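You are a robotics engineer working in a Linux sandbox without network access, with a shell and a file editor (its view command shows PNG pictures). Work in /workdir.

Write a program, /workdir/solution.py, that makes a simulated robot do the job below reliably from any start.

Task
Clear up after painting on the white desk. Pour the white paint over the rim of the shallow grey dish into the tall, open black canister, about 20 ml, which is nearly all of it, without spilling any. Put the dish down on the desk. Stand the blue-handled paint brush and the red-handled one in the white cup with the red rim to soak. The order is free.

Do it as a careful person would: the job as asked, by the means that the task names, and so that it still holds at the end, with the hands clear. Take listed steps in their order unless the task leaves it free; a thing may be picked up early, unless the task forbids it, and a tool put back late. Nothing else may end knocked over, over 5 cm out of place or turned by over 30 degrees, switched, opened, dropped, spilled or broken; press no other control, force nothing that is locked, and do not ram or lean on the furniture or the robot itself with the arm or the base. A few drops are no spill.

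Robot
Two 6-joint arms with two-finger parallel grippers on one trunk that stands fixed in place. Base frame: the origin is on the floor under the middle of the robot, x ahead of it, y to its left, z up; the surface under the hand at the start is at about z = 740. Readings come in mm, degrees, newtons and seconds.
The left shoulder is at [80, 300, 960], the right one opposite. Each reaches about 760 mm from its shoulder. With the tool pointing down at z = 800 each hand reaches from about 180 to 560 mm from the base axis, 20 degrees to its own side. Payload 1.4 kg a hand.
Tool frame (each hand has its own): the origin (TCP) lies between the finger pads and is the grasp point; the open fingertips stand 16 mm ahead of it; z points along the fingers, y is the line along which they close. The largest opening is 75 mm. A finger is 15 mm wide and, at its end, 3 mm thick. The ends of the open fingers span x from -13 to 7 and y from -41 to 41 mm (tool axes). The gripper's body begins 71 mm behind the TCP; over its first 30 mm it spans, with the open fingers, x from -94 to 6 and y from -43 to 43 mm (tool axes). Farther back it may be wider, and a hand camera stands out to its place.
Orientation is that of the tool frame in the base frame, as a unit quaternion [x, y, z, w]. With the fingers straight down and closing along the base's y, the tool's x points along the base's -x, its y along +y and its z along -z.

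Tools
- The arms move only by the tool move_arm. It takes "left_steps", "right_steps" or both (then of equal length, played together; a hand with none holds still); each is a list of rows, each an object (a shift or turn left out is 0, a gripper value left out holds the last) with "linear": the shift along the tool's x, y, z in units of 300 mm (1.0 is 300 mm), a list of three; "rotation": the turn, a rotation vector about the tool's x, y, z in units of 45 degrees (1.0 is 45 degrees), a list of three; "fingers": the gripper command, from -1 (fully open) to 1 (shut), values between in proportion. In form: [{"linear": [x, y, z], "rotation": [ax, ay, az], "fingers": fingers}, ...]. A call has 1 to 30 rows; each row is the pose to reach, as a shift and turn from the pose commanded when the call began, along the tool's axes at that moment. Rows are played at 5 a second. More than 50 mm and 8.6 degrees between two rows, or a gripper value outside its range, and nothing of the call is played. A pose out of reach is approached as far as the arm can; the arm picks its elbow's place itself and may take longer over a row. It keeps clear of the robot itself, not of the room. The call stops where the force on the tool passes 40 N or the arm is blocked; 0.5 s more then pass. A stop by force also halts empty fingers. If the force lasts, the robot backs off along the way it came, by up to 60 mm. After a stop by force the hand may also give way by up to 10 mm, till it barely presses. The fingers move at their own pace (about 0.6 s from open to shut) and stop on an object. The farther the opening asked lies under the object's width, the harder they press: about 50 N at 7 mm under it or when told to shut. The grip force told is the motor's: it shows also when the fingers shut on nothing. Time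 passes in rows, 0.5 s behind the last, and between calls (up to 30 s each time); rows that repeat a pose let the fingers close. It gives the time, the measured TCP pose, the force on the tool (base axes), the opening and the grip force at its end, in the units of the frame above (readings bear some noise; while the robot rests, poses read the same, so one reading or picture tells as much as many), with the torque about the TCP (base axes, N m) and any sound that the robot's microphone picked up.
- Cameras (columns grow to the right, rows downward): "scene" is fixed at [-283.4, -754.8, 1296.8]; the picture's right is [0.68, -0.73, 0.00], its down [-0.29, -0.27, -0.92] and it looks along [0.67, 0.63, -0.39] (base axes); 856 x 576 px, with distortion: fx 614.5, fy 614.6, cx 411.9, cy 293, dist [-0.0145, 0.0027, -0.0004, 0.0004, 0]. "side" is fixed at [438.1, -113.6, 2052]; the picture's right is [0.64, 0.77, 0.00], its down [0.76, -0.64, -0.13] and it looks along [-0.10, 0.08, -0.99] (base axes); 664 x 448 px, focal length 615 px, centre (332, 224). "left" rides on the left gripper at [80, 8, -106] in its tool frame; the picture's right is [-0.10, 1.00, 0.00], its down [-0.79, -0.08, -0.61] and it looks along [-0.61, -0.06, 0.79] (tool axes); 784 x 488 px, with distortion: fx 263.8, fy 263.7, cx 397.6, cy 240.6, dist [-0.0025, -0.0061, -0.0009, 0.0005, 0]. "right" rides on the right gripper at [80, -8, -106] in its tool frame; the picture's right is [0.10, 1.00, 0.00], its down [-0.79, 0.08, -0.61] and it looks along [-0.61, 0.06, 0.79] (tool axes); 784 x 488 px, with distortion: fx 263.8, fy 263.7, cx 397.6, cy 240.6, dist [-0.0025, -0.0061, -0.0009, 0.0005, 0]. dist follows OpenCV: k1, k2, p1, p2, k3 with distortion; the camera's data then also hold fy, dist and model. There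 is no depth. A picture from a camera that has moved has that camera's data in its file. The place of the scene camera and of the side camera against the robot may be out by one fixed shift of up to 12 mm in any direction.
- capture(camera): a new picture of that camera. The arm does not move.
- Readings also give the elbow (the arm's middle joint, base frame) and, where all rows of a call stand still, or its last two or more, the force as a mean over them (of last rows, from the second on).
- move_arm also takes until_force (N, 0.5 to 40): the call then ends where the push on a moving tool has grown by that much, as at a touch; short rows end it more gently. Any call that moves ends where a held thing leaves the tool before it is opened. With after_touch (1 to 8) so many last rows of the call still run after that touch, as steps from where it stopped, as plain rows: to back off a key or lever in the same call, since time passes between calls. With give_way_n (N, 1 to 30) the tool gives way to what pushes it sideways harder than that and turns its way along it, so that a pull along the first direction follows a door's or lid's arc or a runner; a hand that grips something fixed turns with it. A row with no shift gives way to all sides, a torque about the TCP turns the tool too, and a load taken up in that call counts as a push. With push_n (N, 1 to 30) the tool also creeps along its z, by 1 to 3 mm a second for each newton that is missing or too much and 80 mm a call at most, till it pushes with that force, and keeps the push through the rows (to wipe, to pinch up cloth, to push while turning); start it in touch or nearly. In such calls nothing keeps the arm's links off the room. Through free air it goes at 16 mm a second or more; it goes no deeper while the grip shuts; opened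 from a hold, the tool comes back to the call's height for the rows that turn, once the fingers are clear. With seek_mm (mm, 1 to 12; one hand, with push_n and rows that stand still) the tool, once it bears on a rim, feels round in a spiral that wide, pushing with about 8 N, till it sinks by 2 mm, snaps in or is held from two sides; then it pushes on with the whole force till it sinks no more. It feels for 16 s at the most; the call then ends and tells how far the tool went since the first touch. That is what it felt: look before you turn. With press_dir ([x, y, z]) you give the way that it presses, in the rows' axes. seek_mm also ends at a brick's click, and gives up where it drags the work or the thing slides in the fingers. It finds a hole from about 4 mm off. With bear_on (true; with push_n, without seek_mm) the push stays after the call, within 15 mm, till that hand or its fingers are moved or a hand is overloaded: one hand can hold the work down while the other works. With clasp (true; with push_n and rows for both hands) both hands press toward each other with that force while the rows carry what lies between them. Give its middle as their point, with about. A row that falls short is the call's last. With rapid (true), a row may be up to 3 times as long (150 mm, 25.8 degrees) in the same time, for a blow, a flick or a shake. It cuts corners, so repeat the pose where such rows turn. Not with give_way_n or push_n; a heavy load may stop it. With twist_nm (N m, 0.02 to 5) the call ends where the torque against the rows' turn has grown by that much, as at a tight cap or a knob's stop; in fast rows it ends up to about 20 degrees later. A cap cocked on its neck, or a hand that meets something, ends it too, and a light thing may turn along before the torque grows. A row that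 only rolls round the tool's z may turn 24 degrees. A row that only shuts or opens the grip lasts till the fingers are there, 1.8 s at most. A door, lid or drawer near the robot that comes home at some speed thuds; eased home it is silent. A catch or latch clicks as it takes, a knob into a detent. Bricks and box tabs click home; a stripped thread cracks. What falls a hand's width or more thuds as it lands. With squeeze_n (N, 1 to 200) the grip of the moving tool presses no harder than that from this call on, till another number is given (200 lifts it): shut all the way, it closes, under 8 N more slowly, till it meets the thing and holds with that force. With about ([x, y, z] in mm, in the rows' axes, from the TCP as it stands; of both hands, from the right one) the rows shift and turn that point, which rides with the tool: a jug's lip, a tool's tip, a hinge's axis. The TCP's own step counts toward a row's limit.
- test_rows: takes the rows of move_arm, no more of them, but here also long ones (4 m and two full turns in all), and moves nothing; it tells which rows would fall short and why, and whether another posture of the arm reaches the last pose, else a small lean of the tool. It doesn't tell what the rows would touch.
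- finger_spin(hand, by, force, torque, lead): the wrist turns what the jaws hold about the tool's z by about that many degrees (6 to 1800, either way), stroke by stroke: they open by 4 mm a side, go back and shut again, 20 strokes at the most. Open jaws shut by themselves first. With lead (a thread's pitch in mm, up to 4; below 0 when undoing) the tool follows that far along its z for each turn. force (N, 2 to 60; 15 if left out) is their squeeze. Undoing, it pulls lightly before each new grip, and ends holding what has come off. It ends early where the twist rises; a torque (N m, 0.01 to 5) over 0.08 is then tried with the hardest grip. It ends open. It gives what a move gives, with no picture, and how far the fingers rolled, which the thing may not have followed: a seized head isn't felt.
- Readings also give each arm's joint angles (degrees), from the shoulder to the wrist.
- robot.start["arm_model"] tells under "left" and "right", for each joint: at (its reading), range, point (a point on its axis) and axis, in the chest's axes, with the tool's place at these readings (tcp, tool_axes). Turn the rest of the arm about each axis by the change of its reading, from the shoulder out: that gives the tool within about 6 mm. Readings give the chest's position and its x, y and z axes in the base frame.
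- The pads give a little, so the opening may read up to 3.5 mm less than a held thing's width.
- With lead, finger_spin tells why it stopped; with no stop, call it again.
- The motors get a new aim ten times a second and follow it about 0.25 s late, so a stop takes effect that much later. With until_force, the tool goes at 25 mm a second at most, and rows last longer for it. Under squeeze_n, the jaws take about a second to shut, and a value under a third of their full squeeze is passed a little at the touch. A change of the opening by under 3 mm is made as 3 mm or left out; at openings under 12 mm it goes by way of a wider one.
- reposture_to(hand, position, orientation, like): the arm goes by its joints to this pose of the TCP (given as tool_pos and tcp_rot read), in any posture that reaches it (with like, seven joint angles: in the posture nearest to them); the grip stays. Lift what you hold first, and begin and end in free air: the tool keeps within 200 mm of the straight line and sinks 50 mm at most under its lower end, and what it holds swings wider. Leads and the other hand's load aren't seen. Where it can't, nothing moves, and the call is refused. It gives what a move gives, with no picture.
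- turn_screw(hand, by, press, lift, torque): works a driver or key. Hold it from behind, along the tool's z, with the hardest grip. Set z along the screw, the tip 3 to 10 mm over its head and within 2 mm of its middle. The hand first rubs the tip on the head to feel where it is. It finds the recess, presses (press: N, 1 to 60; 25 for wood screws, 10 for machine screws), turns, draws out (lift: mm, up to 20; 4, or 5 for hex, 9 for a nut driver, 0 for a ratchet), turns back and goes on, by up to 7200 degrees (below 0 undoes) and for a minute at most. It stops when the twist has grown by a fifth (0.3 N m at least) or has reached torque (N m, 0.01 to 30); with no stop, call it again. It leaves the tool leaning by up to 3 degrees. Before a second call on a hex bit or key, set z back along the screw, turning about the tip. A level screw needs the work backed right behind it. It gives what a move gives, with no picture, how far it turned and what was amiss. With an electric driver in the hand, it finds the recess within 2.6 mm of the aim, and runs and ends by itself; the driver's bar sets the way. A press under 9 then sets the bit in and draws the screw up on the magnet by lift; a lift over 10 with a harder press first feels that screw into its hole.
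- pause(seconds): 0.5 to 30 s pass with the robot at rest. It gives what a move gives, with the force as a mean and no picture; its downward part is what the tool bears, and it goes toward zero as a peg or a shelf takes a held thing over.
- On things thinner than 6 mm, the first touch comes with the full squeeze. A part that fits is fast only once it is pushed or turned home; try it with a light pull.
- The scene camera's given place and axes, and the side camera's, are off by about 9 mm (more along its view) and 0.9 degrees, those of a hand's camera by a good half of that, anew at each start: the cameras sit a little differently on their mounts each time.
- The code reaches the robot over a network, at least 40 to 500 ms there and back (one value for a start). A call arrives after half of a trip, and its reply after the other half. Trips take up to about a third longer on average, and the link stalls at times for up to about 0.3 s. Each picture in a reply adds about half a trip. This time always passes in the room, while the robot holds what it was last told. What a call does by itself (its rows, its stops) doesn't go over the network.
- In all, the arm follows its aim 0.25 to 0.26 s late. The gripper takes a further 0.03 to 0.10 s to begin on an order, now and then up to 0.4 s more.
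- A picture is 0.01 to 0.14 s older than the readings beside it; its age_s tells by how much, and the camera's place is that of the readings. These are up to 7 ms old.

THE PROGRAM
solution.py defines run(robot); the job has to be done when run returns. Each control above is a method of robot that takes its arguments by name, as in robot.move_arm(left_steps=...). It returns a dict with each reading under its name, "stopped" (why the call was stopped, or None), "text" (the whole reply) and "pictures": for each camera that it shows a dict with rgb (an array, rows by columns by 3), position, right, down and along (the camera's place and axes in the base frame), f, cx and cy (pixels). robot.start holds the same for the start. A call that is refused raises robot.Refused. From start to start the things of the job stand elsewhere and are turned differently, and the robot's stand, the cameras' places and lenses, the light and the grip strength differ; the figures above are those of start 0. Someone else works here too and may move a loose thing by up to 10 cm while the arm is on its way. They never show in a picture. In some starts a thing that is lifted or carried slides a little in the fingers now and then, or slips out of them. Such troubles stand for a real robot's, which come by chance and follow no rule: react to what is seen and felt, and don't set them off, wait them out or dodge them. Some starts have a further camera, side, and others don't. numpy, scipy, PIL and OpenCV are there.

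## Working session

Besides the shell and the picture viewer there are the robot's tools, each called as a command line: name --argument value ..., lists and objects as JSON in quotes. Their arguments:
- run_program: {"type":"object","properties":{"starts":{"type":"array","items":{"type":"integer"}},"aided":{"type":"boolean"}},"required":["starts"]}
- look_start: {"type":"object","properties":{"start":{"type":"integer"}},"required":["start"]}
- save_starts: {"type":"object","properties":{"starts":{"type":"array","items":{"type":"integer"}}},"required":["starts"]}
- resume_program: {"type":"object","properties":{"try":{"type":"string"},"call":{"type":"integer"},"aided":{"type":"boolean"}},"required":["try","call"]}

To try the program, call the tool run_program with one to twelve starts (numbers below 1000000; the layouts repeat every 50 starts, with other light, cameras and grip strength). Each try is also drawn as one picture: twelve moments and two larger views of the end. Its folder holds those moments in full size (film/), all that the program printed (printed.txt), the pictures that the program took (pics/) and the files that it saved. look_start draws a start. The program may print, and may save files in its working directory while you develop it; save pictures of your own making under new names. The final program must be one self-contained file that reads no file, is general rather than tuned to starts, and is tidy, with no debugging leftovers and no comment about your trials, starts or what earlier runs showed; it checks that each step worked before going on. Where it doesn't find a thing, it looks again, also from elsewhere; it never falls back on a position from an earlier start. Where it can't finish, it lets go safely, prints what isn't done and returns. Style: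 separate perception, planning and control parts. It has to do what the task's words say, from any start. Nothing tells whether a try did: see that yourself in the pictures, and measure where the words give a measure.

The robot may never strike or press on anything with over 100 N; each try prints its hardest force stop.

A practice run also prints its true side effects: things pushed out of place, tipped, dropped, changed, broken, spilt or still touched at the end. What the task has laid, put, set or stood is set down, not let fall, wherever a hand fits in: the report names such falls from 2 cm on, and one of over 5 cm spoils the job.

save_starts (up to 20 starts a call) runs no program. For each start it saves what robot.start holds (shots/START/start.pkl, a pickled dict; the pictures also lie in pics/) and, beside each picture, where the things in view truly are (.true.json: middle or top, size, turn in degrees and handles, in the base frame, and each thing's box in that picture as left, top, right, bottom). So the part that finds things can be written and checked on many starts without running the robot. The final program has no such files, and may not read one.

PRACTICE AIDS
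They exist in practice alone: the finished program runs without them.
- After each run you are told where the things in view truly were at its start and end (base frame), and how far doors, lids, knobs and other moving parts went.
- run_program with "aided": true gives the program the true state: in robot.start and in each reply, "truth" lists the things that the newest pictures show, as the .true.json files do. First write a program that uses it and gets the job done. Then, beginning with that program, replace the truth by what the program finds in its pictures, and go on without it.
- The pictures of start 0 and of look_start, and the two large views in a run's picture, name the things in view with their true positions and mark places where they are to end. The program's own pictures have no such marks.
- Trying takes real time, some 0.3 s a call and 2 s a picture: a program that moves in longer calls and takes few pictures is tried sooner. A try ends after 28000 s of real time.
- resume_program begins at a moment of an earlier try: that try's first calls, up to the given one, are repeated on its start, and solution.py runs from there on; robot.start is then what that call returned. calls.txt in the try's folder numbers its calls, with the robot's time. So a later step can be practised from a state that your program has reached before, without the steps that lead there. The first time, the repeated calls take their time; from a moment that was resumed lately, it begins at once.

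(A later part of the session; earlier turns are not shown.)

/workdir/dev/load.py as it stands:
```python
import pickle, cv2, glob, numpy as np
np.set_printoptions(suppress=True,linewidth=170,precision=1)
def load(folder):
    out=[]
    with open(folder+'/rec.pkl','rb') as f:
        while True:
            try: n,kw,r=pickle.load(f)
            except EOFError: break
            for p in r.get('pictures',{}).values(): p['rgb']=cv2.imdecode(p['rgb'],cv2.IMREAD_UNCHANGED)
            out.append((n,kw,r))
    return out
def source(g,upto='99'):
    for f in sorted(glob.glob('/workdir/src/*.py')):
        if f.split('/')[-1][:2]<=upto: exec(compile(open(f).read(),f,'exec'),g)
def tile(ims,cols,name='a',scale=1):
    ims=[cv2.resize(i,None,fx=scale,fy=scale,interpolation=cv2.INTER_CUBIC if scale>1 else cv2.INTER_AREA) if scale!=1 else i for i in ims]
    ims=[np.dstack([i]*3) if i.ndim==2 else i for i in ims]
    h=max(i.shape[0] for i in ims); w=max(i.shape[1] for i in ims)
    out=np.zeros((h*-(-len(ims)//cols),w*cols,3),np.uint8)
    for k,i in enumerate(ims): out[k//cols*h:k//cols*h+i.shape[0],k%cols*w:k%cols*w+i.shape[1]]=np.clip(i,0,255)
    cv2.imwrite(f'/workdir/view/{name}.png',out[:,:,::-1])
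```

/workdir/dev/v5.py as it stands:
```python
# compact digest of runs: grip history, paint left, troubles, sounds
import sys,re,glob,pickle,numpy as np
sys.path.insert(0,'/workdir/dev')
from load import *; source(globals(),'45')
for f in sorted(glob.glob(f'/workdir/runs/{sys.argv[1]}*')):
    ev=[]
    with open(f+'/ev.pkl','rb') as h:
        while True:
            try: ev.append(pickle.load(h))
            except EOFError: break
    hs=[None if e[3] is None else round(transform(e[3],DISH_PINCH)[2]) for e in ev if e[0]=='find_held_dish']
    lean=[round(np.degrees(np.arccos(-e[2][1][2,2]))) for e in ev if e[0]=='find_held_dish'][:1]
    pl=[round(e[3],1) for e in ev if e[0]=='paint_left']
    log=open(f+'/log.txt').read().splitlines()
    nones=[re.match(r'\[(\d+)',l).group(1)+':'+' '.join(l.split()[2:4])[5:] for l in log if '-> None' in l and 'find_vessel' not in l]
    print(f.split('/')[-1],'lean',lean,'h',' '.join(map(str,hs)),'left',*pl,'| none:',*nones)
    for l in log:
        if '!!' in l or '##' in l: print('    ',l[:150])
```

View /workdir/view/a.png

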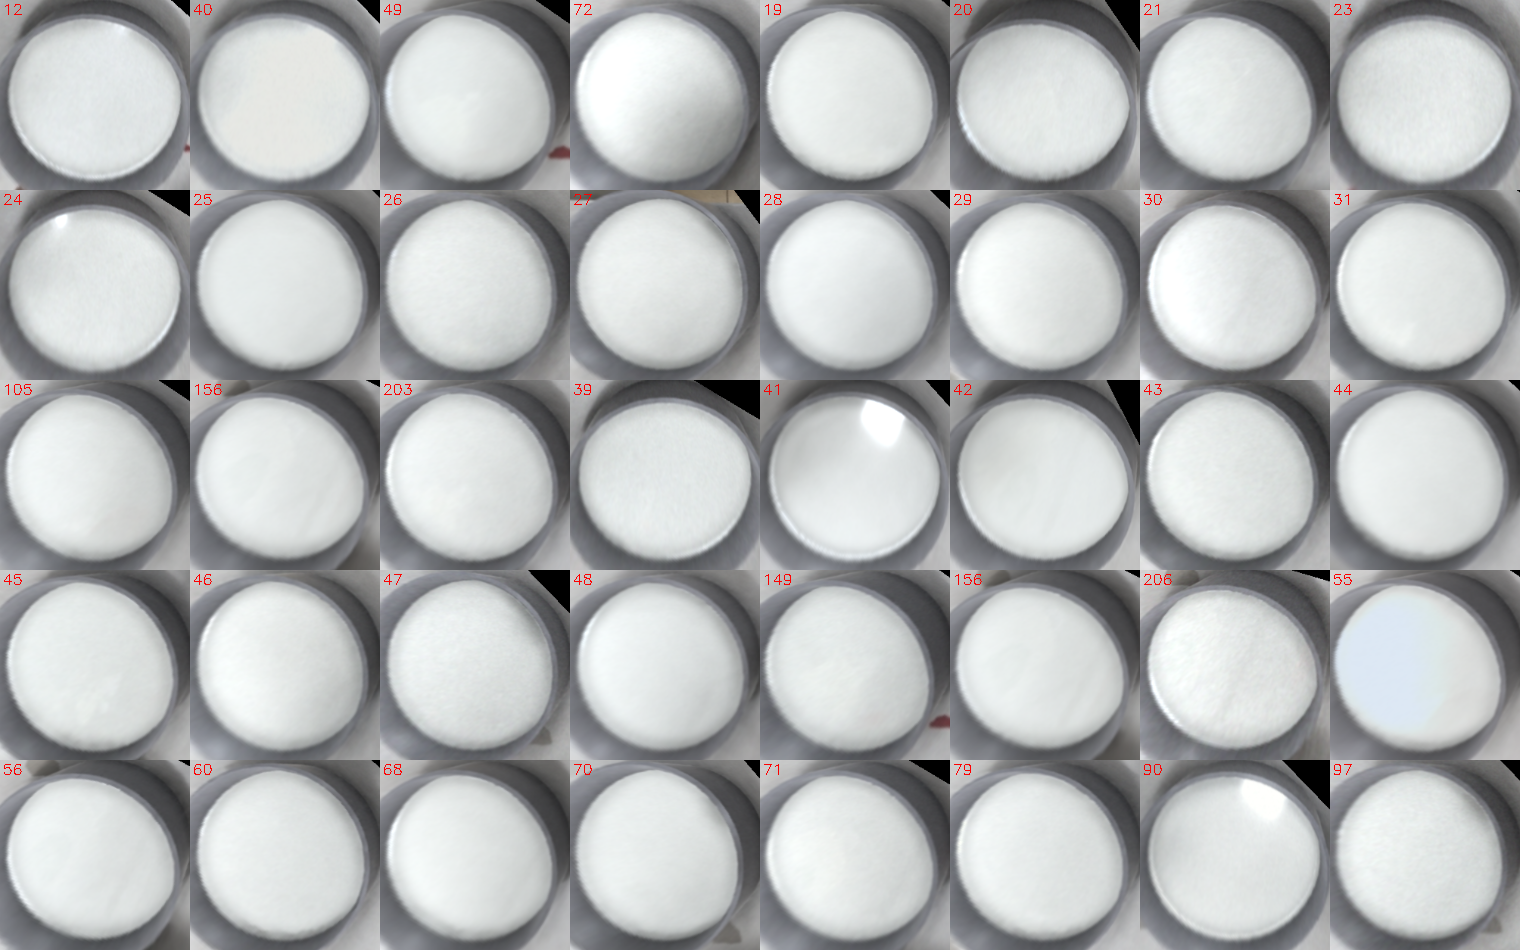

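run_program --starts '[300,301,302,303,304,307,308,309,311,312,313,314]'

```text
start 300: the program ran to its end; ended at 281 s after 169 calls; force stops 0; side effects: none; picture: runs/026_start300/film.png
truly, at the start (base frame, mm): mixing dish middle [469.0, 10.0, 748.0], turned 83.0 degrees; canister middle [492.0, 192.0, 820.0], turned -5.0 degrees; white hobby desk top [460.0, 0.0, 740.0], turned -180.0 degrees; paint brush middle [401.0, -219.0, 743.0], turned 180.0 degrees; rinsing cup middle [605.0, -23.0, 783.0], turned -111.0 degrees; paint brush middle [481.0, -239.0, 743.0], turned -180.0 degrees; canister lid middle [380.0, 270.0, 751.0], turned -180.0 degrees; paper sheet middle [400.0, 458.0, 862.0], its own corners [[581.0, 475.0, 862.0], [324.0, 623.0, 861.0], [219.0, 441.0, 859.0], [476.0, 294.0, 851.0]], 100% lying open; shoe box lid middle [454.0, 474.0, 861.0], turned to -0.0 degrees (shut 0.0, open 125.0); bag clip middle [537.0, -390.0, 749.0], turned 165.0 degrees; bag clip jaw middle [535.0, -402.0, 749.0], turned to -0.0 degrees (shut 0.0, open 32.0); shoe box middle [454.0, 474.0, 799.0], turned -180.0 degrees; soda bottle middle [495.0, -515.0, 852.0], turned -165.0 degrees; lid middle [495.0, -515.0, 959.0], turned -165.0 degrees; glue cap middle [606.0, -150.0, 928.0], turned -162.0 degrees; paper note middle [614.0, -337.0, 741.0], its own corners [[657.0, -292.0, 740.0], [558.0, -309.0, 740.0], [571.0, -383.0, 740.0], [670.0, -365.0, 740.0]], 100% lying open
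truly, at the end (base frame, mm): mixing dish middle [467.0, 10.0, 748.0], turned 86.0 degrees; canister middle [492.0, 192.0, 820.0], turned -5.0 degrees; white hobby desk top [460.0, 0.0, 740.0], turned -180.0 degrees; paint brush middle [613.0, 1.0, 817.0], turned 127.0 degrees; rinsing cup middle [605.0, -23.0, 783.0], turned -111.0 degrees; paint brush middle [629.0, -11.0, 820.0], turned 23.0 degrees; paper sheet middle [400.0, 458.0, 862.0], its own corners [[581.0, 475.0, 862.0], [324.0, 623.0, 861.0], [219.0, 441.0, 859.0], [476.0, 294.0, 851.0]], 100% lying open; shoe box lid middle [454.0, 474.0, 861.0], turned to -0.0 degrees (shut 0.0, open 125.0); lid middle [495.0, -515.0, 959.0], turned -165.0 degrees; canister lid middle [380.0, 270.0, 751.0], turned -180.0 degrees; shoe box middle [454.0, 474.0, 799.0], turned -180.0 degrees; soda bottle middle [495.0, -515.0, 852.0], turned -165.0 degrees; bag clip middle [537.0, -390.0, 749.0], turned 165.0 degrees; glue cap middle [606.0, -150.0, 928.0], turned -162.0 degrees; bag clip jaw middle [535.0, -402.0, 749.0], turned to -0.0 degrees (shut 0.0, open 32.0); glue bottle middle [606.0, -150.0, 826.0], turned -162.0 degrees
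truly, parts that move: shoe box lid turns from 0 (shut) to 125 (open) degrees: -0 at the start, -0 to -0 on the way, -0 at the end; bag clip jaw turns from 0 (shut) to 32 (open) degrees: -0 at the start, -0 to -0 on the way, -0 at the end; printer power switch turns from 0 (shut) to 44 (open) degrees: -0 at the start, -0 to -0 on the way, -0 at the end
calls 169 t 280.9 cpu 32

start 301: the program ran to its end; ended at 276 s after 164 calls; force stops 0; side effects: none; picture: runs/026_start301/film.png
truly, at the start (base frame, mm): mixing dish middle [420.0, 16.0, 748.0], turned 114.0 degrees; canister middle [604.0, 228.0, 820.0], turned -55.0 degrees; white hobby desk top [510.0, 0.0, 740.0], turned -180.0 degrees; paint brush middle [451.0, -219.0, 743.0], turned 180.0 degrees; rinsing cup middle [590.0, 90.0, 783.0], turned -23.0 degrees; paint brush middle [531.0, -239.0, 743.0], turned -180.0 degrees; canister lid middle [430.0, 270.0, 751.0], turned -180.0 degrees; paper sheet middle [450.0, 458.0, 862.0], its own corners [[631.0, 475.0, 862.0], [374.0, 623.0, 861.0], [269.0, 441.0, 859.0], [526.0, 294.0, 851.0]], 100% lying open; shoe box lid middle [504.0, 474.0, 861.0], turned to -0.0 degrees (shut 0.0, open 125.0); shoe box middle [504.0, 474.0, 799.0], turned -180.0 degrees; bag clip middle [587.0, -390.0, 749.0], turned 165.0 degrees; soda bottle middle [545.0, -515.0, 852.0], turned -165.0 degrees; lid middle [545.0, -515.0, 959.0], turned -165.0 degrees; glue cap middle [656.0, -150.0, 928.0], turned -162.0 degrees; paper note middle [664.0, -337.0, 741.0], its own corners [[707.0, -292.0, 740.0], [608.0, -309.0, 740.0], [621.0, -383.0, 740.0], [720.0, -365.0, 740.0]], 100% lying open; glue bottle middle [656.0, -150.0, 826.0], turned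 -162.0 degrees
truly, at the end (base frame, mm): mixing dish middle [420.0, 11.0, 748.0], turned 110.0 degrees; canister middle [604.0, 228.0, 820.0], turned -55.0 degrees; white hobby desk top [510.0, 0.0, 740.0], turned -180.0 degrees; paint brush middle [612.0, 102.0, 817.0], turned -24.0 degrees; rinsing cup middle [590.0, 90.0, 783.0], turned -23.0 degrees; paint brush middle [617.0, 91.0, 820.0], turned 168.0 degrees; paper sheet middle [450.0, 458.0, 862.0], its own corners [[631.0, 475.0, 862.0], [374.0, 623.0, 861.0], [269.0, 441.0, 859.0], [526.0, 294.0, 851.0]], 100% lying open; shoe box lid middle [504.0, 474.0, 861.0], turned to -0.0 degrees (shut 0.0, open 125.0); lid middle [545.0, -515.0, 959.0], turned -165.0 degrees; canister lid middle [430.0, 270.0, 751.0], turned -180.0 degrees; shoe box middle [504.0, 474.0, 799.0], turned -180.0 degrees; soda bottle middle [545.0, -515.0, 852.0], turned -165.0 degrees; bag clip middle [587.0, -390.0, 749.0], turned 165.0 degrees; bag clip jaw middle [585.0, -402.0, 749.0], turned to -0.0 degrees (shut 0.0, open 32.0); glue cap middle [656.0, -150.0, 928.0], turned -162.0 degrees; glue bottle middle [656.0, -150.0, 826.0], turned -162.0 degrees
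truly, parts that move: shoe box lid turns from 0 (shut) to 125 (open) degrees: -0 at the start, -0 to -0 on the way, -0 at the end; bag clip jaw turns from 0 (shut) to 32 (open) degrees: -0 at the start, -0 to -0 on the way, -0 at the end; printer nozzle heat knob turns from 0 (shut) to 280 (open) degrees: 0 at the start, 0 to 0 on the way, 0 at the end
calls 164 t 275.9 cpu 30

start 302: the program ran to its end; ended at 277 s after 169 calls; force stops 0; side effects: none; picture: runs/026_start302/film.png
truly, at the start (base frame, mm): mixing dish middle [446.0, 36.0, 748.0], turned 157.0 degrees; canister middle [640.0, 215.0, 820.0], turned -43.0 degrees; white hobby desk top [510.0, 0.0, 740.0], turned -180.0 degrees; paint brush middle [451.0, -219.0, 743.0], turned 180.0 degrees; rinsing cup middle [574.0, -48.0, 783.0], turned -74.0 degrees; paint brush middle [531.0, -239.0, 743.0], turned -180.0 degrees; canister lid middle [430.0, 270.0, 751.0], turned -180.0 degrees; paper sheet middle [450.0, 458.0, 862.0], its own corners [[631.0, 475.0, 862.0], [374.0, 623.0, 861.0], [269.0, 441.0, 859.0], [526.0, 294.0, 851.0]], 100% lying open; shoe box lid middle [504.0, 474.0, 861.0], turned to -0.0 degrees (shut 0.0, open 125.0); shoe box middle [504.0, 474.0, 799.0], turned -180.0 degrees; bag clip middle [587.0, -390.0, 749.0], turned 165.0 degrees; bag clip jaw middle [585.0, -402.0, 749.0], turned to -0.0 degrees (shut 0.0, open 32.0); soda bottle middle [545.0, -515.0, 852.0], turned -165.0 degrees; lid middle [545.0, -515.0, 959.0], turned -165.0 degrees; glue cap middle [656.0, -150.0, 928.0], turned -162.0 degrees; paper note middle [664.0, -337.0, 741.0], its own corners [[707.0, -292.0, 740.0], [608.0, -309.0, 740.0], [621.0, -383.0, 740.0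], [720.0, -365.0, 740.0]], 100% lying open
truly, at the end (base frame, mm): mixing dish middle [449.0, 35.0, 748.0], turned 148.0 degrees; canister middle [640.0, 215.0, 820.0], turned -43.0 degrees; white hobby desk top [510.0, 0.0, 740.0], turned -180.0 degrees; paint brush middle [596.0, -37.0, 817.0], turned 135.0 degrees; rinsing cup middle [574.0, -48.0, 783.0], turned -74.0 degrees; paint brush middle [587.0, -26.0, 818.0], turned 128.0 degrees; paper sheet middle [450.0, 458.0, 862.0], its own corners [[631.0, 475.0, 862.0], [374.0, 623.0, 861.0], [269.0, 441.0, 859.0], [526.0, 294.0, 851.0]], 100% lying open; shoe box lid middle [504.0, 474.0, 861.0], turned to -0.0 degrees (shut 0.0, open 125.0); lid middle [545.0, -515.0, 959.0], turned -165.0 degrees; canister lid middle [430.0, 270.0, 751.0], turned -180.0 degrees; shoe box middle [504.0, 474.0, 799.0], turned -180.0 degrees; soda bottle middle [545.0, -515.0, 852.0], turned -165.0 degrees; bag clip middle [587.0, -390.0, 749.0], turned 165.0 degrees; bag clip jaw middle [585.0, -402.0, 749.0], turned to -0.0 degrees (shut 0.0, open 32.0); glue cap middle [656.0, -150.0, 928.0], turned -162.0 degrees; glue bottle middle [656.0, -150.0, 826.0], turned -162.0 degrees
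truly, parts that move: shoe box lid turns from 0 (shut) to 125 (open) degrees: -0 at the start, -0 to -0 on the way, -0 at the end; bag clip jaw turns from 0 (shut) to 32 (open) degrees: -0 at the start, -0 to -0 on the way, -0 at the end; printer nozzle heat knob turns from 0 (shut) to 280 (open) degrees: 0 at the start, 0 to 0 on the way, 0 at the end
calls 169 t 276.5 cpu 29

start 303: the program ran to its end; ended at 332 s after 186 calls; force stops 0; side effects: none; picture: runs/026_start303/film.png
truly, at the start (base frame, mm): mixing dish middle [499.0, 45.0, 748.0], turned -108.0 degrees; canister middle [603.0, 209.0, 820.0], turned 128.0 degrees; white hobby desk top [510.0, 0.0, 740.0], turned -180.0 degrees; paint brush middle [451.0, -219.0, 743.0], turned 180.0 degrees; rinsing cup middle [627.0, 25.0, 783.0], turned -69.0 degrees; paint brush middle [531.0, -239.0, 743.0], turned -180.0 degrees; canister lid middle [430.0, 270.0, 751.0], turned -180.0 degrees; paper sheet middle [450.0, 458.0, 862.0], its own corners [[631.0, 475.0, 862.0], [374.0, 623.0, 861.0], [269.0, 441.0, 859.0], [526.0, 294.0, 851.0]], 100% lying open; shoe box lid middle [504.0, 474.0, 861.0], turned to -0.0 degrees (shut 0.0, open 125.0); shoe box middle [504.0, 474.0, 799.0], turned -180.0 degrees; bag clip middle [587.0, -390.0, 749.0], turned 165.0 degrees; bag clip jaw middle [585.0, -402.0, 749.0], turned to -0.0 degrees (shut 0.0, open 32.0); soda bottle middle [545.0, -515.0, 852.0], turned -165.0 degrees; lid middle [545.0, -515.0, 959.0], turned -165.0 degrees; glue cap middle [656.0, -150.0, 928.0], turned -162.0 degrees; paper note middle [664.0, -337.0, 741.0], its own corners [[707.0, -292.0, 740.0], [608.0, -309.0, 740.0], [621.0, -383.0, 740.0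], [720.0, -365.0, 740.0]], 100% lying open
truly, at the end (base frame, mm): mixing dish middle [495.0, 41.0, 748.0], turned -112.0 degrees; canister middle [603.0, 209.0, 820.0], turned 128.0 degrees; white hobby desk top [510.0, 0.0, 740.0], turned -180.0 degrees; paint brush middle [647.0, 39.0, 817.0], turned 61.0 degrees; rinsing cup middle [627.0, 25.0, 783.0], turned -69.0 degrees; paint brush middle [652.0, 31.0, 818.0], turned -156.0 degrees; paper sheet middle [450.0, 458.0, 862.0], its own corners [[631.0, 475.0, 862.0], [374.0, 623.0, 861.0], [269.0, 441.0, 859.0], [526.0, 294.0, 851.0]], 100% lying open; shoe box lid middle [504.0, 474.0, 861.0], turned to -0.0 degrees (shut 0.0, open 125.0); lid middle [545.0, -515.0, 959.0], turned -165.0 degrees; canister lid middle [430.0, 270.0, 751.0], turned -180.0 degrees; shoe box middle [504.0, 474.0, 799.0], turned -180.0 degrees; soda bottle middle [545.0, -515.0, 852.0], turned -165.0 degrees; bag clip jaw middle [585.0, -402.0, 749.0], turned to -0.0 degrees (shut 0.0, open 32.0); bag clip middle [587.0, -390.0, 749.0], turned 165.0 degrees; glue cap middle [656.0, -150.0, 928.0], turned -162.0 degrees; glue bottle middle [656.0, -150.0, 826.0], turned -162.0 degrees
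truly, parts that move: shoe box lid turns from 0 (shut) to 125 (open) degrees: -0 at the start, -0 to -0 on the way, -0 at the end; bag clip jaw turns from 0 (shut) to 32 (open) degrees: -0 at the start, -0 to -0 on the way, -0 at the end; printer nozzle heat knob turns from 0 (shut) to 280 (open) degrees: 0 at the start, 0 to 0 on the way, 0 at the end; printer power switch turns from 0 (shut) to 44 (open) degrees: -0 at the start, -0 to -0 on the way, -0 at the end
[54] attempt failed: Trouble('the left arm was stopped (stopped in row 11 (left hand): the held thing left the tool; the commanded 
calls 186 t 331.6 cpu 35

start 304: the program ran to its end; ended at 272 s after 164 calls; force stops 0; side effects: none; picture: runs/026_start304/film.png
truly, at the start (base frame, mm): mixing dish middle [373.0, -11.0, 748.0], turned 152.0 degrees; canister middle [566.0, 136.0, 820.0], turned 11.0 degrees; white hobby desk top [460.0, -50.0, 740.0], turned -180.0 degrees; paint brush middle [401.0, -269.0, 743.0], turned 180.0 degrees; rinsing cup middle [511.0, -29.0, 783.0], turned -42.0 degrees; paint brush middle [481.0, -289.0, 743.0], turned -180.0 degrees; paper sheet middle [400.0, 408.0, 862.0], its own corners [[581.0, 425.0, 862.0], [323.0, 573.0, 861.0], [219.0, 391.0, 859.0], [476.0, 244.0, 851.0]], 100% lying open; shoe box lid middle [454.0, 424.0, 861.0], turned to -0.0 degrees (shut 0.0, open 125.0); canister lid middle [380.0, 220.0, 751.0], turned -180.0 degrees; shoe box middle [454.0, 424.0, 799.0], turned 180.0 degrees; glue cap middle [606.0, -200.0, 928.0], turned -162.0 degrees; bag clip middle [537.0, -440.0, 749.0], turned 165.0 degrees; glue bottle middle [606.0, -200.0, 826.0], turned -162.0 degrees; bag clip jaw middle [535.0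, -452.0, 749.0], turned to -0.0 degrees (shut 0.0, open 32.0); paper note middle [614.0, -387.0, 741.0], its own corners [[657.0, -342.0, 740.0], [558.0, -359.0, 740.0], [571.0, -433.0, 740.0], [670.0, -415.0, 740.0]], 100% lying open; soda bottle middle [495.0, -565.0, 852.0], turned -165.0 degrees
truly, at the end (base frame, mm): mixing dish middle [375.0, -12.0, 748.0], turned 149.0 degrees; canister middle [566.0, 136.0, 820.0], turned 11.0 degrees; white hobby desk top [460.0, -50.0, 740.0], turned -180.0 degrees; paint brush middle [530.0, -13.0, 817.0], turned -18.0 degrees; rinsing cup middle [511.0, -29.0, 783.0], turned -42.0 degrees; paint brush middle [534.0, -19.0, 818.0], turned 77.0 degrees; paper sheet middle [400.0, 408.0, 862.0], its own corners [[581.0, 425.0, 862.0], [323.0, 573.0, 861.0], [219.0, 391.0, 859.0], [476.0, 244.0, 851.0]], 100% lying open; shoe box lid middle [454.0, 424.0, 861.0], turned to -0.0 degrees (shut 0.0, open 125.0); shoe box middle [454.0, 424.0, 799.0], turned 180.0 degrees; lid middle [495.0, -565.0, 959.0], turned -165.0 degrees; canister lid middle [380.0, 220.0, 751.0], turned -180.0 degrees; glue cap middle [606.0, -200.0, 928.0], turned -162.0 degrees; soda bottle middle [495.0, -565.0, 852.0], turned -165.0 degrees; bag clip middle [537.0, -440.0, 749.0], turned 165.0 degrees; bag clip jaw middle [535.0, -452.0, 749.0], turned to -0.0 degrees (shut 0.0, open 32.0); glue bottle middle [606.0, -200.0, 826.0], turned -162.0 degrees
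truly, parts that move: shoe box lid turns from 0 (shut) to 125 (open) degrees: -0 at the start, -0 to -0 on the way, -0 at the end; bag clip jaw turns from 0 (shut) to 32 (open) degrees: -0 at the start, -0 to -0 on the way, -0 at the end
calls 164 t 272.3 cpu 29

start 307: the program ran to its end; ended at 290 s after 165 calls; force stops 0; side effects: none; picture: runs/026_start307/film.png
truly, at the start (base frame, mm): mixing dish middle [382.0, -102.0, 748.0], turned 15.0 degrees; canister middle [509.0, 188.0, 820.0], turned -97.0 degrees; white hobby desk top [460.0, -50.0, 740.0], turned -180.0 degrees; paint brush middle [401.0, -269.0, 743.0], turned 180.0 degrees; rinsing cup middle [527.0, -2.0, 783.0], turned 65.0 degrees; paint brush middle [481.0, -289.0, 743.0], turned -180.0 degrees; paper sheet middle [400.0, 408.0, 862.0], its own corners [[581.0, 425.0, 862.0], [324.0, 573.0, 861.0], [219.0, 391.0, 859.0], [476.0, 244.0, 851.0]], 100% lying open; shoe box lid middle [454.0, 424.0, 861.0], turned to -0.0 degrees (shut 0.0, open 125.0); canister lid middle [380.0, 220.0, 751.0], turned -180.0 degrees; shoe box middle [454.0, 424.0, 799.0], turned -180.0 degrees; glue cap middle [606.0, -200.0, 928.0], turned -162.0 degrees; bag clip middle [537.0, -440.0, 749.0], turned 165.0 degrees; glue bottle middle [606.0, -200.0, 826.0], turned -162.0 degrees; bag clip jaw middle [535.0, -452.0, 749.0], turned to -0.0 degrees (shut 0.0, open 32.0); paper note middle [614.0, -387.0, 741.0], its own corners [[657.0, -342.0, 740.0], [558.0, -359.0, 740.0], [571.0, -433.0, 740.0], [670.0, -415.0, 740.0]], 100% lying open; soda bottle middle [495.0, -565.0, 852.0], turned -165.0 degrees
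truly, at the end (base frame, mm): mixing dish middle [384.0, -105.0, 748.0], turned 13.0 degrees; canister middle [509.0, 188.0, 820.0], turned -96.0 degrees; white hobby desk top [460.0, -50.0, 740.0], turned -180.0 degrees; paint brush middle [546.0, 14.0, 817.0], turned 15.0 degrees; rinsing cup middle [527.0, -2.0, 783.0], turned 65.0 degrees; paint brush middle [550.0, 7.0, 818.0], turned 52.0 degrees; paper sheet middle [400.0, 408.0, 862.0], its own corners [[581.0, 425.0, 862.0], [324.0, 573.0, 861.0], [219.0, 391.0, 859.0], [476.0, 244.0, 851.0]], 100% lying open; shoe box lid middle [454.0, 424.0, 861.0], turned to -0.0 degrees (shut 0.0, open 125.0); lid middle [495.0, -565.0, 959.0], turned -165.0 degrees; shoe box middle [454.0, 424.0, 799.0], turned -180.0 degrees; canister lid middle [380.0, 220.0, 751.0], turned -180.0 degrees; glue cap middle [606.0, -200.0, 928.0], turned -162.0 degrees; soda bottle middle [495.0, -565.0, 852.0], turned -165.0 degrees; bag clip middle [537.0, -440.0, 749.0], turned 165.0 degrees; bag clip jaw middle [535.0, -452.0, 749.0], turned to -0.0 degrees (shut 0.0, open 32.0); glue bottle middle [606.0, -200.0, 826.0], turned -162.0 degrees
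truly, parts that move: shoe box lid turns from 0 (shut) to 125 (open) degrees: -0 at the start, -0 to -0 on the way, -0 at the end; bag clip jaw turns from 0 (shut) to 32 (open) degrees: -0 at the start, -0 to -0 on the way, -0 at the end
calls 165 t 290.1 cpu 31

start 308: the program ran to its end; ended at 318 s after 165 calls; force stops 0; side effects: none; picture: runs/026_start308/film.png
truly, at the start (base frame, mm): mixing dish middle [489.0, 18.0, 748.0], turned -27.0 degrees; canister middle [654.0, 222.0, 820.0], turned -162.0 degrees; white hobby desk top [510.0, 0.0, 740.0], turned -180.0 degrees; paint brush middle [451.0, -219.0, 743.0], turned 180.0 degrees; rinsing cup middle [623.0, 60.0, 783.0], turned -21.0 degrees; paint brush middle [531.0, -239.0, 743.0], turned -180.0 degrees; canister lid middle [430.0, 270.0, 751.0], turned -180.0 degrees; paper sheet middle [450.0, 458.0, 862.0], its own corners [[631.0, 475.0, 862.0], [374.0, 623.0, 861.0], [269.0, 441.0, 859.0], [526.0, 294.0, 851.0]], 100% lying open; shoe box lid middle [504.0, 474.0, 861.0], turned to -0.0 degrees (shut 0.0, open 125.0); shoe box middle [504.0, 474.0, 799.0], turned -180.0 degrees; bag clip middle [587.0, -390.0, 749.0], turned 165.0 degrees; bag clip jaw middle [585.0, -402.0, 749.0], turned to -0.0 degrees (shut 0.0, open 32.0); soda bottle middle [545.0, -515.0, 852.0], turned -165.0 degrees; lid middle [545.0, -515.0, 959.0], turned -165.0 degrees; glue cap middle [656.0, -150.0, 928.0], turned -162.0 degrees; paper note middle [664.0, -337.0, 741.0], its own corners [[707.0, -292.0, 740.0], [608.0, -309.0, 740.0], [621.0, -383.0, 740.0], [720.0, -365.0, 740.0]], 100% lying open
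truly, at the end (base frame, mm): mixing dish middle [490.0, 17.0, 748.0], turned -27.0 degrees; canister middle [654.0, 222.0, 820.0], turned -162.0 degrees; white hobby desk top [510.0, 0.0, 740.0], turned -180.0 degrees; paint brush middle [644.0, 73.0, 817.0], turned -147.0 degrees; rinsing cup middle [623.0, 60.0, 783.0], turned -21.0 degrees; paint brush middle [649.0, 60.0, 818.0], turned 172.0 degrees; paper sheet middle [450.0, 458.0, 862.0], its own corners [[631.0, 475.0, 862.0], [374.0, 623.0, 861.0], [269.0, 441.0, 859.0], [526.0, 294.0, 851.0]], 100% lying open; shoe box lid middle [504.0, 474.0, 861.0], turned to -0.0 degrees (shut 0.0, open 125.0); lid middle [545.0, -515.0, 959.0], turned -165.0 degrees; canister lid middle [430.0, 270.0, 751.0], turned -180.0 degrees; shoe box middle [504.0, 474.0, 799.0], turned -180.0 degrees; soda bottle middle [545.0, -515.0, 852.0], turned -165.0 degrees; bag clip middle [587.0, -390.0, 749.0], turned 165.0 degrees; bag clip jaw middle [585.0, -402.0, 749.0], turned to -0.0 degrees (shut 0.0, open 32.0); glue cap middle [656.0, -150.0, 928.0], turned -162.0 degrees; glue bottle middle [656.0, -150.0, 826.0], turned -162.0 degrees
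truly, parts that move: shoe box lid turns from 0 (shut) to 125 (open) degrees: -0 at the start, -0 to -0 on the way, -0 at the end; bag clip jaw turns from 0 (shut) to 32 (open) degrees: -0 at the start, -0 to -0 on the way, -0 at the end; printer nozzle heat knob turns from 0 (shut) to 280 (open) degrees: 0 at the start, 0 to 0 on the way, 0 at the end
calls 165 t 318.1 cpu 29

start 309: the program ran to its end; ended at 361 s after 196 calls; force stops 0; side effects: none; picture: runs/026_start309/film.png
truly, at the start (base frame, mm): mixing dish middle [464.0, -3.0, 748.0], turned -78.0 degrees; canister middle [631.0, 210.0, 820.0], turned 145.0 degrees; white hobby desk top [560.0, 0.0, 740.0], turned -180.0 degrees; paint brush middle [501.0, -219.0, 743.0], turned 180.0 degrees; rinsing cup middle [681.0, -53.0, 783.0], turned -94.0 degrees; paint brush middle [581.0, -239.0, 743.0], turned -180.0 degrees; canister lid middle [480.0, 270.0, 751.0], turned -180.0 degrees; paper sheet middle [500.0, 458.0, 862.0], its own corners [[681.0, 475.0, 862.0], [424.0, 623.0, 861.0], [319.0, 441.0, 859.0], [576.0, 294.0, 851.0]], 100% lying open; shoe box lid middle [554.0, 474.0, 861.0], turned to -0.0 degrees (shut 0.0, open 125.0); shoe box middle [554.0, 474.0, 799.0], turned -180.0 degrees; bag clip middle [637.0, -390.0, 749.0], turned 165.0 degrees; bag clip jaw middle [635.0, -402.0, 749.0], turned to -0.0 degrees (shut 0.0, open 32.0); soda bottle middle [595.0, -515.0, 852.0], turned -165.0 degrees; lid middle [595.0, -515.0, 959.0], turned -165.0 degrees; glue cap middle [706.0, -150.0, 928.0], turned -162.0 degrees; paper note middle [714.0, -337.0, 741.0], its own corners [[757.0, -292.0, 740.0], [658.0, -309.0, 740.0], [671.0, -383.0, 740.0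], [770.0, -365.0, 740.0]], 100% lying open
truly, at the end (base frame, mm): mixing dish middle [467.0, -10.0, 748.0], turned -89.0 degrees; canister middle [631.0, 210.0, 820.0], turned 145.0 degrees; white hobby desk top [560.0, 0.0, 740.0], turned -180.0 degrees; paint brush middle [693.0, -31.0, 817.0], turned 169.0 degrees; rinsing cup middle [681.0, -53.0, 783.0], turned -94.0 degrees; paint brush middle [700.0, -38.0, 817.0], turned 143.0 degrees; paper sheet middle [500.0, 458.0, 862.0], its own corners [[681.0, 475.0, 862.0], [424.0, 623.0, 861.0], [319.0, 441.0, 859.0], [576.0, 294.0, 851.0]], 100% lying open; shoe box lid middle [554.0, 474.0, 861.0], turned to -0.0 degrees (shut 0.0, open 125.0); canister lid middle [480.0, 270.0, 751.0], turned -180.0 degrees; lid middle [595.0, -515.0, 959.0], turned -165.0 degrees; shoe box middle [554.0, 474.0, 799.0], turned -180.0 degrees; soda bottle middle [595.0, -515.0, 852.0], turned -165.0 degrees; bag clip jaw middle [635.0, -402.0, 749.0], turned to -0.0 degrees (shut 0.0, open 32.0); bag clip middle [637.0, -390.0, 749.0], turned 165.0 degrees; glue cap middle [706.0, -150.0, 928.0], turned -162.0 degrees
truly, parts that move: shoe box lid turns from 0 (shut) to 125 (open) degrees: -0 at the start, -0 to -0 on the way, -0 at the end; bag clip jaw turns from 0 (shut) to 32 (open) degrees: -0 at the start, -0 to -0 on the way, -0 at the end; printer nozzle heat knob turns from 0 (shut) to 280 (open) degrees: 0 at the start, 0 to 0 on the way, 0 at the end; printer power switch turns from 0 (shut) to 44 (open) degrees: -0 at the start, -0 to -0 on the way, -0 at the end
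[53] attempt failed: Trouble('the dish has slid towards the fingertips')
calls 196 t 360.4 cpu 34

start 311: the program ran to its end; ended at 337 s after 168 calls; force stops 0; side effects: none; picture: runs/026_start311/film.png
truly, at the start (base frame, mm): mixing dish middle [465.0, 150.0, 748.0], turned -148.0 degrees; canister middle [642.0, 270.0, 820.0], turned -51.0 degrees; white hobby desk top [510.0, 50.0, 740.0], turned -180.0 degrees; paint brush middle [451.0, -169.0, 743.0], turned 180.0 degrees; rinsing cup middle [608.0, 29.0, 783.0], turned -8.0 degrees; paint brush middle [531.0, -189.0, 743.0], turned -180.0 degrees; canister lid middle [430.0, 320.0, 751.0], turned -180.0 degrees; paper sheet middle [450.0, 508.0, 862.0], its own corners [[631.0, 525.0, 862.0], [374.0, 673.0, 861.0], [269.0, 491.0, 859.0], [526.0, 344.0, 851.0]], 100% lying open; soda bottle middle [545.0, -465.0, 852.0], turned -165.0 degrees; lid middle [545.0, -465.0, 959.0], turned -165.0 degrees; bag clip jaw middle [585.0, -352.0, 749.0], turned to -0.0 degrees (shut 0.0, open 32.0); bag clip middle [587.0, -340.0, 749.0], turned 165.0 degrees; shoe box lid middle [504.0, 524.0, 861.0], turned to -0.0 degrees (shut 0.0, open 125.0); shoe box middle [504.0, 524.0, 799.0], turned -180.0 degrees; paper note middle [664.0, -287.0, 741.0], its own corners [[707.0, -242.0, 740.0], [608.0, -259.0, 740.0], [621.0, -333.0, 740.0], [720.0, -315.0, 740.0]], 100% lying open; model tower middle [670.0, -400.0, 759.0], turned -180.0 degrees
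truly, at the end (base frame, mm): mixing dish middle [465.0, 147.0, 748.0], turned -158.0 degrees; canister middle [642.0, 270.0, 820.0], turned -51.0 degrees; white hobby desk top [510.0, 50.0, 740.0], turned -180.0 degrees; paint brush middle [626.0, 46.0, 817.0], turned 105.0 degrees; rinsing cup middle [608.0, 29.0, 783.0], turned -8.0 degrees; paint brush middle [630.0, 40.0, 817.0], turned 81.0 degrees; lid middle [545.0, -465.0, 959.0], turned -165.0 degrees; paper sheet middle [450.0, 508.0, 862.0], its own corners [[631.0, 525.0, 862.0], [374.0, 673.0, 861.0], [269.0, 491.0, 859.0], [526.0, 344.0, 851.0]], 100% lying open; canister lid middle [430.0, 320.0, 751.0], turned -180.0 degrees; shoe box lid middle [504.0, 524.0, 861.0], turned to -0.0 degrees (shut 0.0, open 125.0); soda bottle middle [545.0, -465.0, 852.0], turned -165.0 degrees; shoe box middle [504.0, 524.0, 799.0], turned -180.0 degrees; bag clip jaw middle [585.0, -352.0, 749.0], turned to -0.0 degrees (shut 0.0, open 32.0); bag clip middle [587.0, -340.0, 749.0], turned 165.0 degrees; glue cap middle [656.0, -100.0, 928.0], turned -162.0 degrees; printer nozzle heat knob middle [628.0, -535.0, 791.0], turned to 0.0 degrees (shut 0.0, open 280.0)
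truly, parts that move: bag clip jaw turns from 0 (shut) to 32 (open) degrees: -0 at the start, -0 to -0 on the way, -0 at the end; shoe box lid turns from 0 (shut) to 125 (open) degrees: -0 at the start, -0 to -0 on the way, -0 at the end; printer nozzle heat knob turns from 0 (shut) to 280 (open) degrees: 0 at the start, 0 to 0 on the way, 0 at the end; printer power switch turns from 0 (shut) to 44 (open) degrees: -0 at the start, -0 to -0 on the way, -0 at the end
calls 168 t 336.5 cpu 30

start 312: the program ran to its end; ended at 276 s after 162 calls; force stops 0; side effects: none; picture: runs/026_start312/film.png
truly, at the start (base frame, mm): mixing dish middle [491.0, 10.0, 748.0], turned 93.0 degrees; canister middle [545.0, 193.0, 820.0], turned 94.0 degrees; white hobby desk top [510.0, -50.0, 740.0], turned -180.0 degrees; paint brush middle [451.0, -269.0, 743.0], turned 180.0 degrees; rinsing cup middle [612.0, 59.0, 783.0], turned 78.0 degrees; paint brush middle [531.0, -289.0, 743.0], turned -180.0 degrees; paper sheet middle [450.0, 408.0, 862.0], its own corners [[631.0, 425.0, 862.0], [374.0, 573.0, 861.0], [269.0, 391.0, 859.0], [526.0, 244.0, 851.0]], 100% lying open; canister lid middle [430.0, 220.0, 751.0], turned -180.0 degrees; shoe box lid middle [504.0, 424.0, 861.0], turned to -0.0 degrees (shut 0.0, open 125.0); shoe box middle [504.0, 424.0, 799.0], turned -180.0 degrees; bag clip middle [587.0, -440.0, 749.0], turned 165.0 degrees; bag clip jaw middle [585.0, -452.0, 749.0], turned to -0.0 degrees (shut 0.0, open 32.0); glue cap middle [656.0, -200.0, 928.0], turned -162.0 degrees; glue bottle middle [656.0, -200.0, 826.0], turned -162.0 degrees; soda bottle middle [545.0, -565.0, 852.0], turned -165.0 degrees; lid middle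 [545.0, -565.0, 959.0], turned -165.0 degrees
truly, at the end (base frame, mm): mixing dish middle [489.0, 7.0, 748.0], turned 96.0 degrees; canister middle [545.0, 193.0, 820.0], turned 94.0 degrees; white hobby desk top [510.0, -50.0, 740.0], turned -180.0 degrees; paint brush middle [634.0, 70.0, 817.0], turned 163.0 degrees; rinsing cup middle [612.0, 59.0, 783.0], turned 78.0 degrees; paint brush middle [637.0, 63.0, 818.0], turned 147.0 degrees; paper sheet middle [450.0, 408.0, 862.0], its own corners [[631.0, 425.0, 862.0], [374.0, 573.0, 861.0], [269.0, 391.0, 859.0], [526.0, 244.0, 851.0]], 100% lying open; shoe box lid middle [504.0, 424.0, 861.0], turned to -0.0 degrees (shut 0.0, open 125.0); canister lid middle [430.0, 220.0, 751.0], turned -180.0 degrees; shoe box middle [504.0, 424.0, 799.0], turned -180.0 degrees; lid middle [545.0, -565.0, 959.0], turned -165.0 degrees; glue cap middle [656.0, -200.0, 928.0], turned -162.0 degrees; soda bottle middle [545.0, -565.0, 852.0], turned -165.0 degrees; bag clip middle [587.0, -440.0, 749.0], turned 165.0 degrees; bag clip jaw middle [585.0, -452.0, 749.0], turned to -0.0 degrees (shut 0.0, open 32.0); glue bottle middle [656.0, -200.0, 826.0], turned -162.0 degrees
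truly, parts that move: shoe box lid turns from 0 (shut) to 125 (open) degrees: -0 at the start, -0 to -0 on the way, -0 at the end; bag clip jaw turns from 0 (shut) to 32 (open) degrees: -0 at the start, -0 to -0 on the way, -0 at the end
calls 162 t 275.5 cpu 29

start 313: the program ran to its end; ended at 295 s after 183 calls; force stops 0; side effects: none; picture: runs/026_start313/film.png
truly, at the start (base frame, mm): mixing dish middle [531.0, -38.0, 748.0], turned -105.0 degrees; canister middle [558.0, 150.0, 820.0], turned -110.0 degrees; white hobby desk top [510.0, 0.0, 740.0], turned -180.0 degrees; paint brush middle [451.0, -219.0, 743.0], turned 180.0 degrees; rinsing cup middle [651.0, 13.0, 783.0], turned 106.0 degrees; paint brush middle [531.0, -239.0, 743.0], turned -180.0 degrees; canister lid middle [430.0, 270.0, 751.0], turned -180.0 degrees; paper sheet middle [450.0, 458.0, 862.0], its own corners [[631.0, 475.0, 862.0], [374.0, 623.0, 861.0], [269.0, 441.0, 859.0], [526.0, 294.0, 851.0]], 100% lying open; shoe box lid middle [504.0, 474.0, 861.0], turned to -0.0 degrees (shut 0.0, open 125.0); shoe box middle [504.0, 474.0, 799.0], turned -180.0 degrees; bag clip middle [587.0, -390.0, 749.0], turned 165.0 degrees; bag clip jaw middle [585.0, -402.0, 749.0], turned to -0.0 degrees (shut 0.0, open 32.0); soda bottle middle [545.0, -515.0, 852.0], turned -165.0 degrees; lid middle [545.0, -515.0, 959.0], turned -165.0 degrees; glue cap middle [656.0, -150.0, 928.0], turned -162.0 degrees; paper note middle [664.0, -337.0, 741.0], its own corners [[707.0, -292.0, 740.0], [608.0, -309.0, 740.0], [621.0, -383.0, 740.0], [720.0, -365.0, 740.0]], 100% lying open
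truly, at the end (base frame, mm): mixing dish middle [536.0, -38.0, 748.0], turned -94.0 degrees; canister middle [558.0, 150.0, 820.0], turned -110.0 degrees; white hobby desk top [510.0, 0.0, 740.0], turned -180.0 degrees; paint brush middle [666.0, 32.0, 817.0], turned 161.0 degrees; rinsing cup middle [651.0, 13.0, 783.0], turned 106.0 degrees; paint brush middle [660.0, 36.0, 818.0], turned 159.0 degrees; paper sheet middle [450.0, 458.0, 862.0], its own corners [[631.0, 475.0, 862.0], [374.0, 623.0, 861.0], [269.0, 441.0, 859.0], [526.0, 294.0, 851.0]], 100% lying open; shoe box lid middle [504.0, 474.0, 861.0], turned to -0.0 degrees (shut 0.0, open 125.0); lid middle [545.0, -515.0, 959.0], turned -165.0 degrees; canister lid middle [430.0, 270.0, 751.0], turned -180.0 degrees; shoe box middle [504.0, 474.0, 799.0], turned -180.0 degrees; soda bottle middle [545.0, -515.0, 852.0], turned -165.0 degrees; bag clip jaw middle [585.0, -402.0, 749.0], turned to -0.0 degrees (shut 0.0, open 32.0); bag clip middle [587.0, -390.0, 749.0], turned 165.0 degrees; glue cap middle [656.0, -150.0, 928.0], turned -162.0 degrees; glue bottle middle [656.0, -150.0, 826.0], turned -162.0 degrees
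truly, parts that move: shoe box lid turns from 0 (shut) to 125 (open) degrees: -0 at the start, -0 to -0 on the way, -0 at the end; bag clip jaw turns from 0 (shut) to 32 (open) degrees: -0 at the start, -0 to -0 on the way, -0 at the end; printer nozzle heat knob turns from 0 (shut) to 280 (open) degrees: 0 at the start, 0 to 0 on the way, 0 at the end
calls 183 t 294.6 cpu 31

start 314: the program ran to its end; ended at 404 s after 212 calls; force stops 0; side effects: none; picture: runs/026_start314/film.png
truly, at the start (base frame, mm): mixing dish middle [536.0, -30.0, 748.0], turned 1.0 degrees; canister middle [603.0, 160.0, 820.0], turned -19.0 degrees; white hobby desk top [510.0, 0.0, 740.0], turned -180.0 degrees; paint brush middle [451.0, -219.0, 743.0], turned 180.0 degrees; rinsing cup middle [651.0, -48.0, 783.0], turned 3.0 degrees; paint brush middle [531.0, -239.0, 743.0], turned -180.0 degrees; canister lid middle [430.0, 270.0, 751.0], turned -180.0 degrees; paper sheet middle [450.0, 458.0, 862.0], its own corners [[631.0, 475.0, 862.0], [374.0, 623.0, 861.0], [269.0, 441.0, 859.0], [526.0, 294.0, 851.0]], 100% lying open; shoe box lid middle [504.0, 474.0, 861.0], turned to -0.0 degrees (shut 0.0, open 125.0); shoe box middle [504.0, 474.0, 799.0], turned -180.0 degrees; bag clip middle [587.0, -390.0, 749.0], turned 165.0 degrees; bag clip jaw middle [585.0, -402.0, 749.0], turned to -0.0 degrees (shut 0.0, open 32.0); soda bottle middle [545.0, -515.0, 852.0], turned -165.0 degrees; lid middle [545.0, -515.0, 959.0], turned -165.0 degrees; glue cap middle [656.0, -150.0, 928.0], turned -162.0 degrees; paper note middle [664.0, -337.0, 741.0], its own corners [[707.0, -292.0, 740.0], [608.0, -309.0, 740.0], [621.0, -383.0, 740.0],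 [720.0, -365.0, 740.0]], 100% lying open
truly, at the end (base frame, mm): mixing dish middle [534.0, -29.0, 748.0], turned -1.0 degrees; canister middle [603.0, 160.0, 820.0], turned -19.0 degrees; white hobby desk top [510.0, 0.0, 740.0], turned -180.0 degrees; paint brush middle [666.0, -28.0, 817.0], turned 47.0 degrees; rinsing cup middle [651.0, -48.0, 783.0], turned 3.0 degrees; paint brush middle [660.0, -24.0, 818.0], turned 157.0 degrees; paper sheet middle [450.0, 458.0, 862.0], its own corners [[631.0, 475.0, 862.0], [374.0, 623.0, 861.0], [269.0, 441.0, 859.0], [526.0, 294.0, 851.0]], 100% lying open; shoe box lid middle [504.0, 474.0, 861.0], turned to -0.0 degrees (shut 0.0, open 125.0); lid middle [545.0, -515.0, 959.0], turned -165.0 degrees; canister lid middle [430.0, 270.0, 751.0], turned -180.0 degrees; shoe box middle [504.0, 474.0, 799.0], turned -180.0 degrees; soda bottle middle [545.0, -515.0, 852.0], turned -165.0 degrees; bag clip jaw middle [585.0, -402.0, 749.0], turned to -0.0 degrees (shut 0.0, open 32.0); bag clip middle [587.0, -390.0, 749.0], turned 165.0 degrees; glue cap middle [656.0, -150.0, 928.0], turned -162.0 degrees; glue bottle middle [656.0, -150.0, 826.0], turned -162.0 degrees
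truly, parts that move: shoe box lid turns from 0 (shut) to 125 (open) degrees: -0 at the start, -0 to -0 on the way, -0 at the end; bag clip jaw turns from 0 (shut) to 32 (open) degrees: -0 at the start, -0 to -0 on the way, -0 at the end; printer nozzle heat knob turns from 0 (shut) to 280 (open) degrees: 0 at the start, 0 to 0 on the way, 0 at the end
[212] attempt failed: Trouble('no hand reaches both the blue brush and the cup')
[212] attempt failed: Trouble('no hand reaches both the blue brush and the cup')
[212] attempt failed: Trouble('no hand reaches both the blue brush and the cup')
[212] attempt failed: Trouble('no hand reaches both the blue brush and the cup')
[212] attempt failed: Trouble('no hand reaches both the blue brush and the cup')
[212] attempt failed: Trouble('no hand reaches both the blue brush and the cup')
[212] Not done: standing the blue brush in the cup (no hand reaches both the blue brush and the cup).
calls 212 t 404.3 cpu 37
```

```bash
cd /workdir/dev; python3 v5.py 026 | cut -c1-170 | grep -v "no hand"; grep -n "standing_brush\|find_brush" ../runs/026_start314/log.txt | cut -c1-150; cat v11.py
```

```text
026_start300 lean [31] h 7 7 7 7 7 7 7 7 7 7 7 7 left 0.8 | none:
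026_start301 lean [32] h 6 6 6 6 6 7 6 6 6 6 6 5 left 0.7 | none:
026_start302 lean [35] h 7 6 7 7 7 7 7 6 7 8 7 8 left 0.6 | none:
026_start303 lean [35] h 6 6 6 7 6 8 7 8 8 9 8 8 left 0.8 | none:
     [54 98s] !! {'stopped': 'stopped in row 11 (left hand): the held thing left the tool; the commanded pose is now the measured one'}
     [54 98s] ## attempt failed: Trouble('the left arm was stopped (stopped in row 11 (left hand): the held thing left the tool; the commanded 
026_start304 lean [31] h 6 6 6 5 6 7 7 6 7 7 7 7 left 0.3 | none:
026_start307 lean [31] h 6 7 6 7 7 6 7 5 6 7 7 6 6 left 0.2 | none:
026_start308 lean [36] h 5 5 6 6 5 6 7 6 6 6 6 7 left 0.9 | none:
026_start309 lean [35] h 15 15 7 7 6 6 6 6 6 7 6 6 6 7 left 0.8 | none:
     [53 97s] ## attempt failed: Trouble('the dish has slid towards the fingertips')
026_start311 lean [36] h 7 7 6 8 9 9 9 9 10 8 9 10 left 0.8 | none:
026_start312 lean [31] h 6 6 6 6 6 6 5 6 7 5 6 left 0.7 | none:
026_start313 lean [31] h 6 6 6 7 6 6 7 6 7 6 7 left 0.7 | none: 170:standing_brush blueness 174:standing_brush blueness 176:standing_brush blueness 178:standing_brush blu
026_start314 lean [35] h 7 6 7 7 7 8 7 8 9 8 7 8 left 1.0 | none: 171:standing_brush blueness 175:standing_brush blueness 177:standing_brush blueness 179:standing_brush b
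7:[36 62s] find_brush blueness [P4,P6,P8,P10] -> B([ 454.6 -313.   743.7] [   2. -100.   -0.]) 
8:[36 62s] find_brush redness [P4,P6,P8,P10] -> B([ 535.2 -332.   743.7] [   3. -100.   -0.]) 
53:[115 220s] find_brush blueness [P115] -> B([ 457.2 -305.9  743.7] [   2. -100.   -0.]) 
62:[139 265s] find_standing_brush blueness [P138,P139] -> B([-17.5 -19.7   6. ] [-40. -43. -81.]) 
75:[146 281s] find_brush redness [P146] -> B([ 536.1 -327.9  743.7] [   1. -100.   -0.]) 
84:[171 328s] find_standing_brush redness [P170,P171] -> B([-18.9 -17.2   6. ] [-34. -46. -82.]) 
85:[171 328s] find_standing_brush blueness [P170,P171] -> None 
88:[175 338s] find_standing_brush blueness [P171,P175] -> None 
90:[177 341s] find_standing_brush blueness [P175,P177] -> None 
92:[179 345s] find_standing_brush blueness [P177,P179] -> None 
94:[181 345s] find_standing_brush blueness [P180,P181] -> None 
96:[183 349s] find_standing_brush blueness [P181,P183] -> None 
98:[185 351s] find_standing_brush blueness [P183,P185] -> None 
100:[187 355s] find_standing_brush blueness [P185,P187] -> None 
101:[194 368s] find_brush blueness [P190,P192,P194] -> None 
103:[196 372s] find_brush blueness [P192,P194,P196] -> None 
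105:[198 376s] find_brush blueness [P194,P196,P198] -> None 
108:[200 380s] find_brush blueness [P196,P198,P200] -> None 
110:[202 385s] find_brush blueness [P198,P200,P202] -> None 
111:[204 388s] find_brush blueness [P200,P202,P204] -> None 
112:[211 400s] find_brush blueness [P207,P209,P211] -> B([702.1 -23.7 743.7] [-81. -58.  -0.]) 
from ev import *
r=Run(sys.argv[1]); ims=[]
for n,a,b in r.calls('find_standing_brush')[-int(sys.argv[2]):]:
    for p in a[1]:
        marks=[] if b is None else [(a[2]+b.at(np.linspace(105,173,8)),(0,255,0))]
        ims.append(crop(p,a[2]+90*UP,R=100,k=1.6,marks=marks))
tile(ims,4)
```

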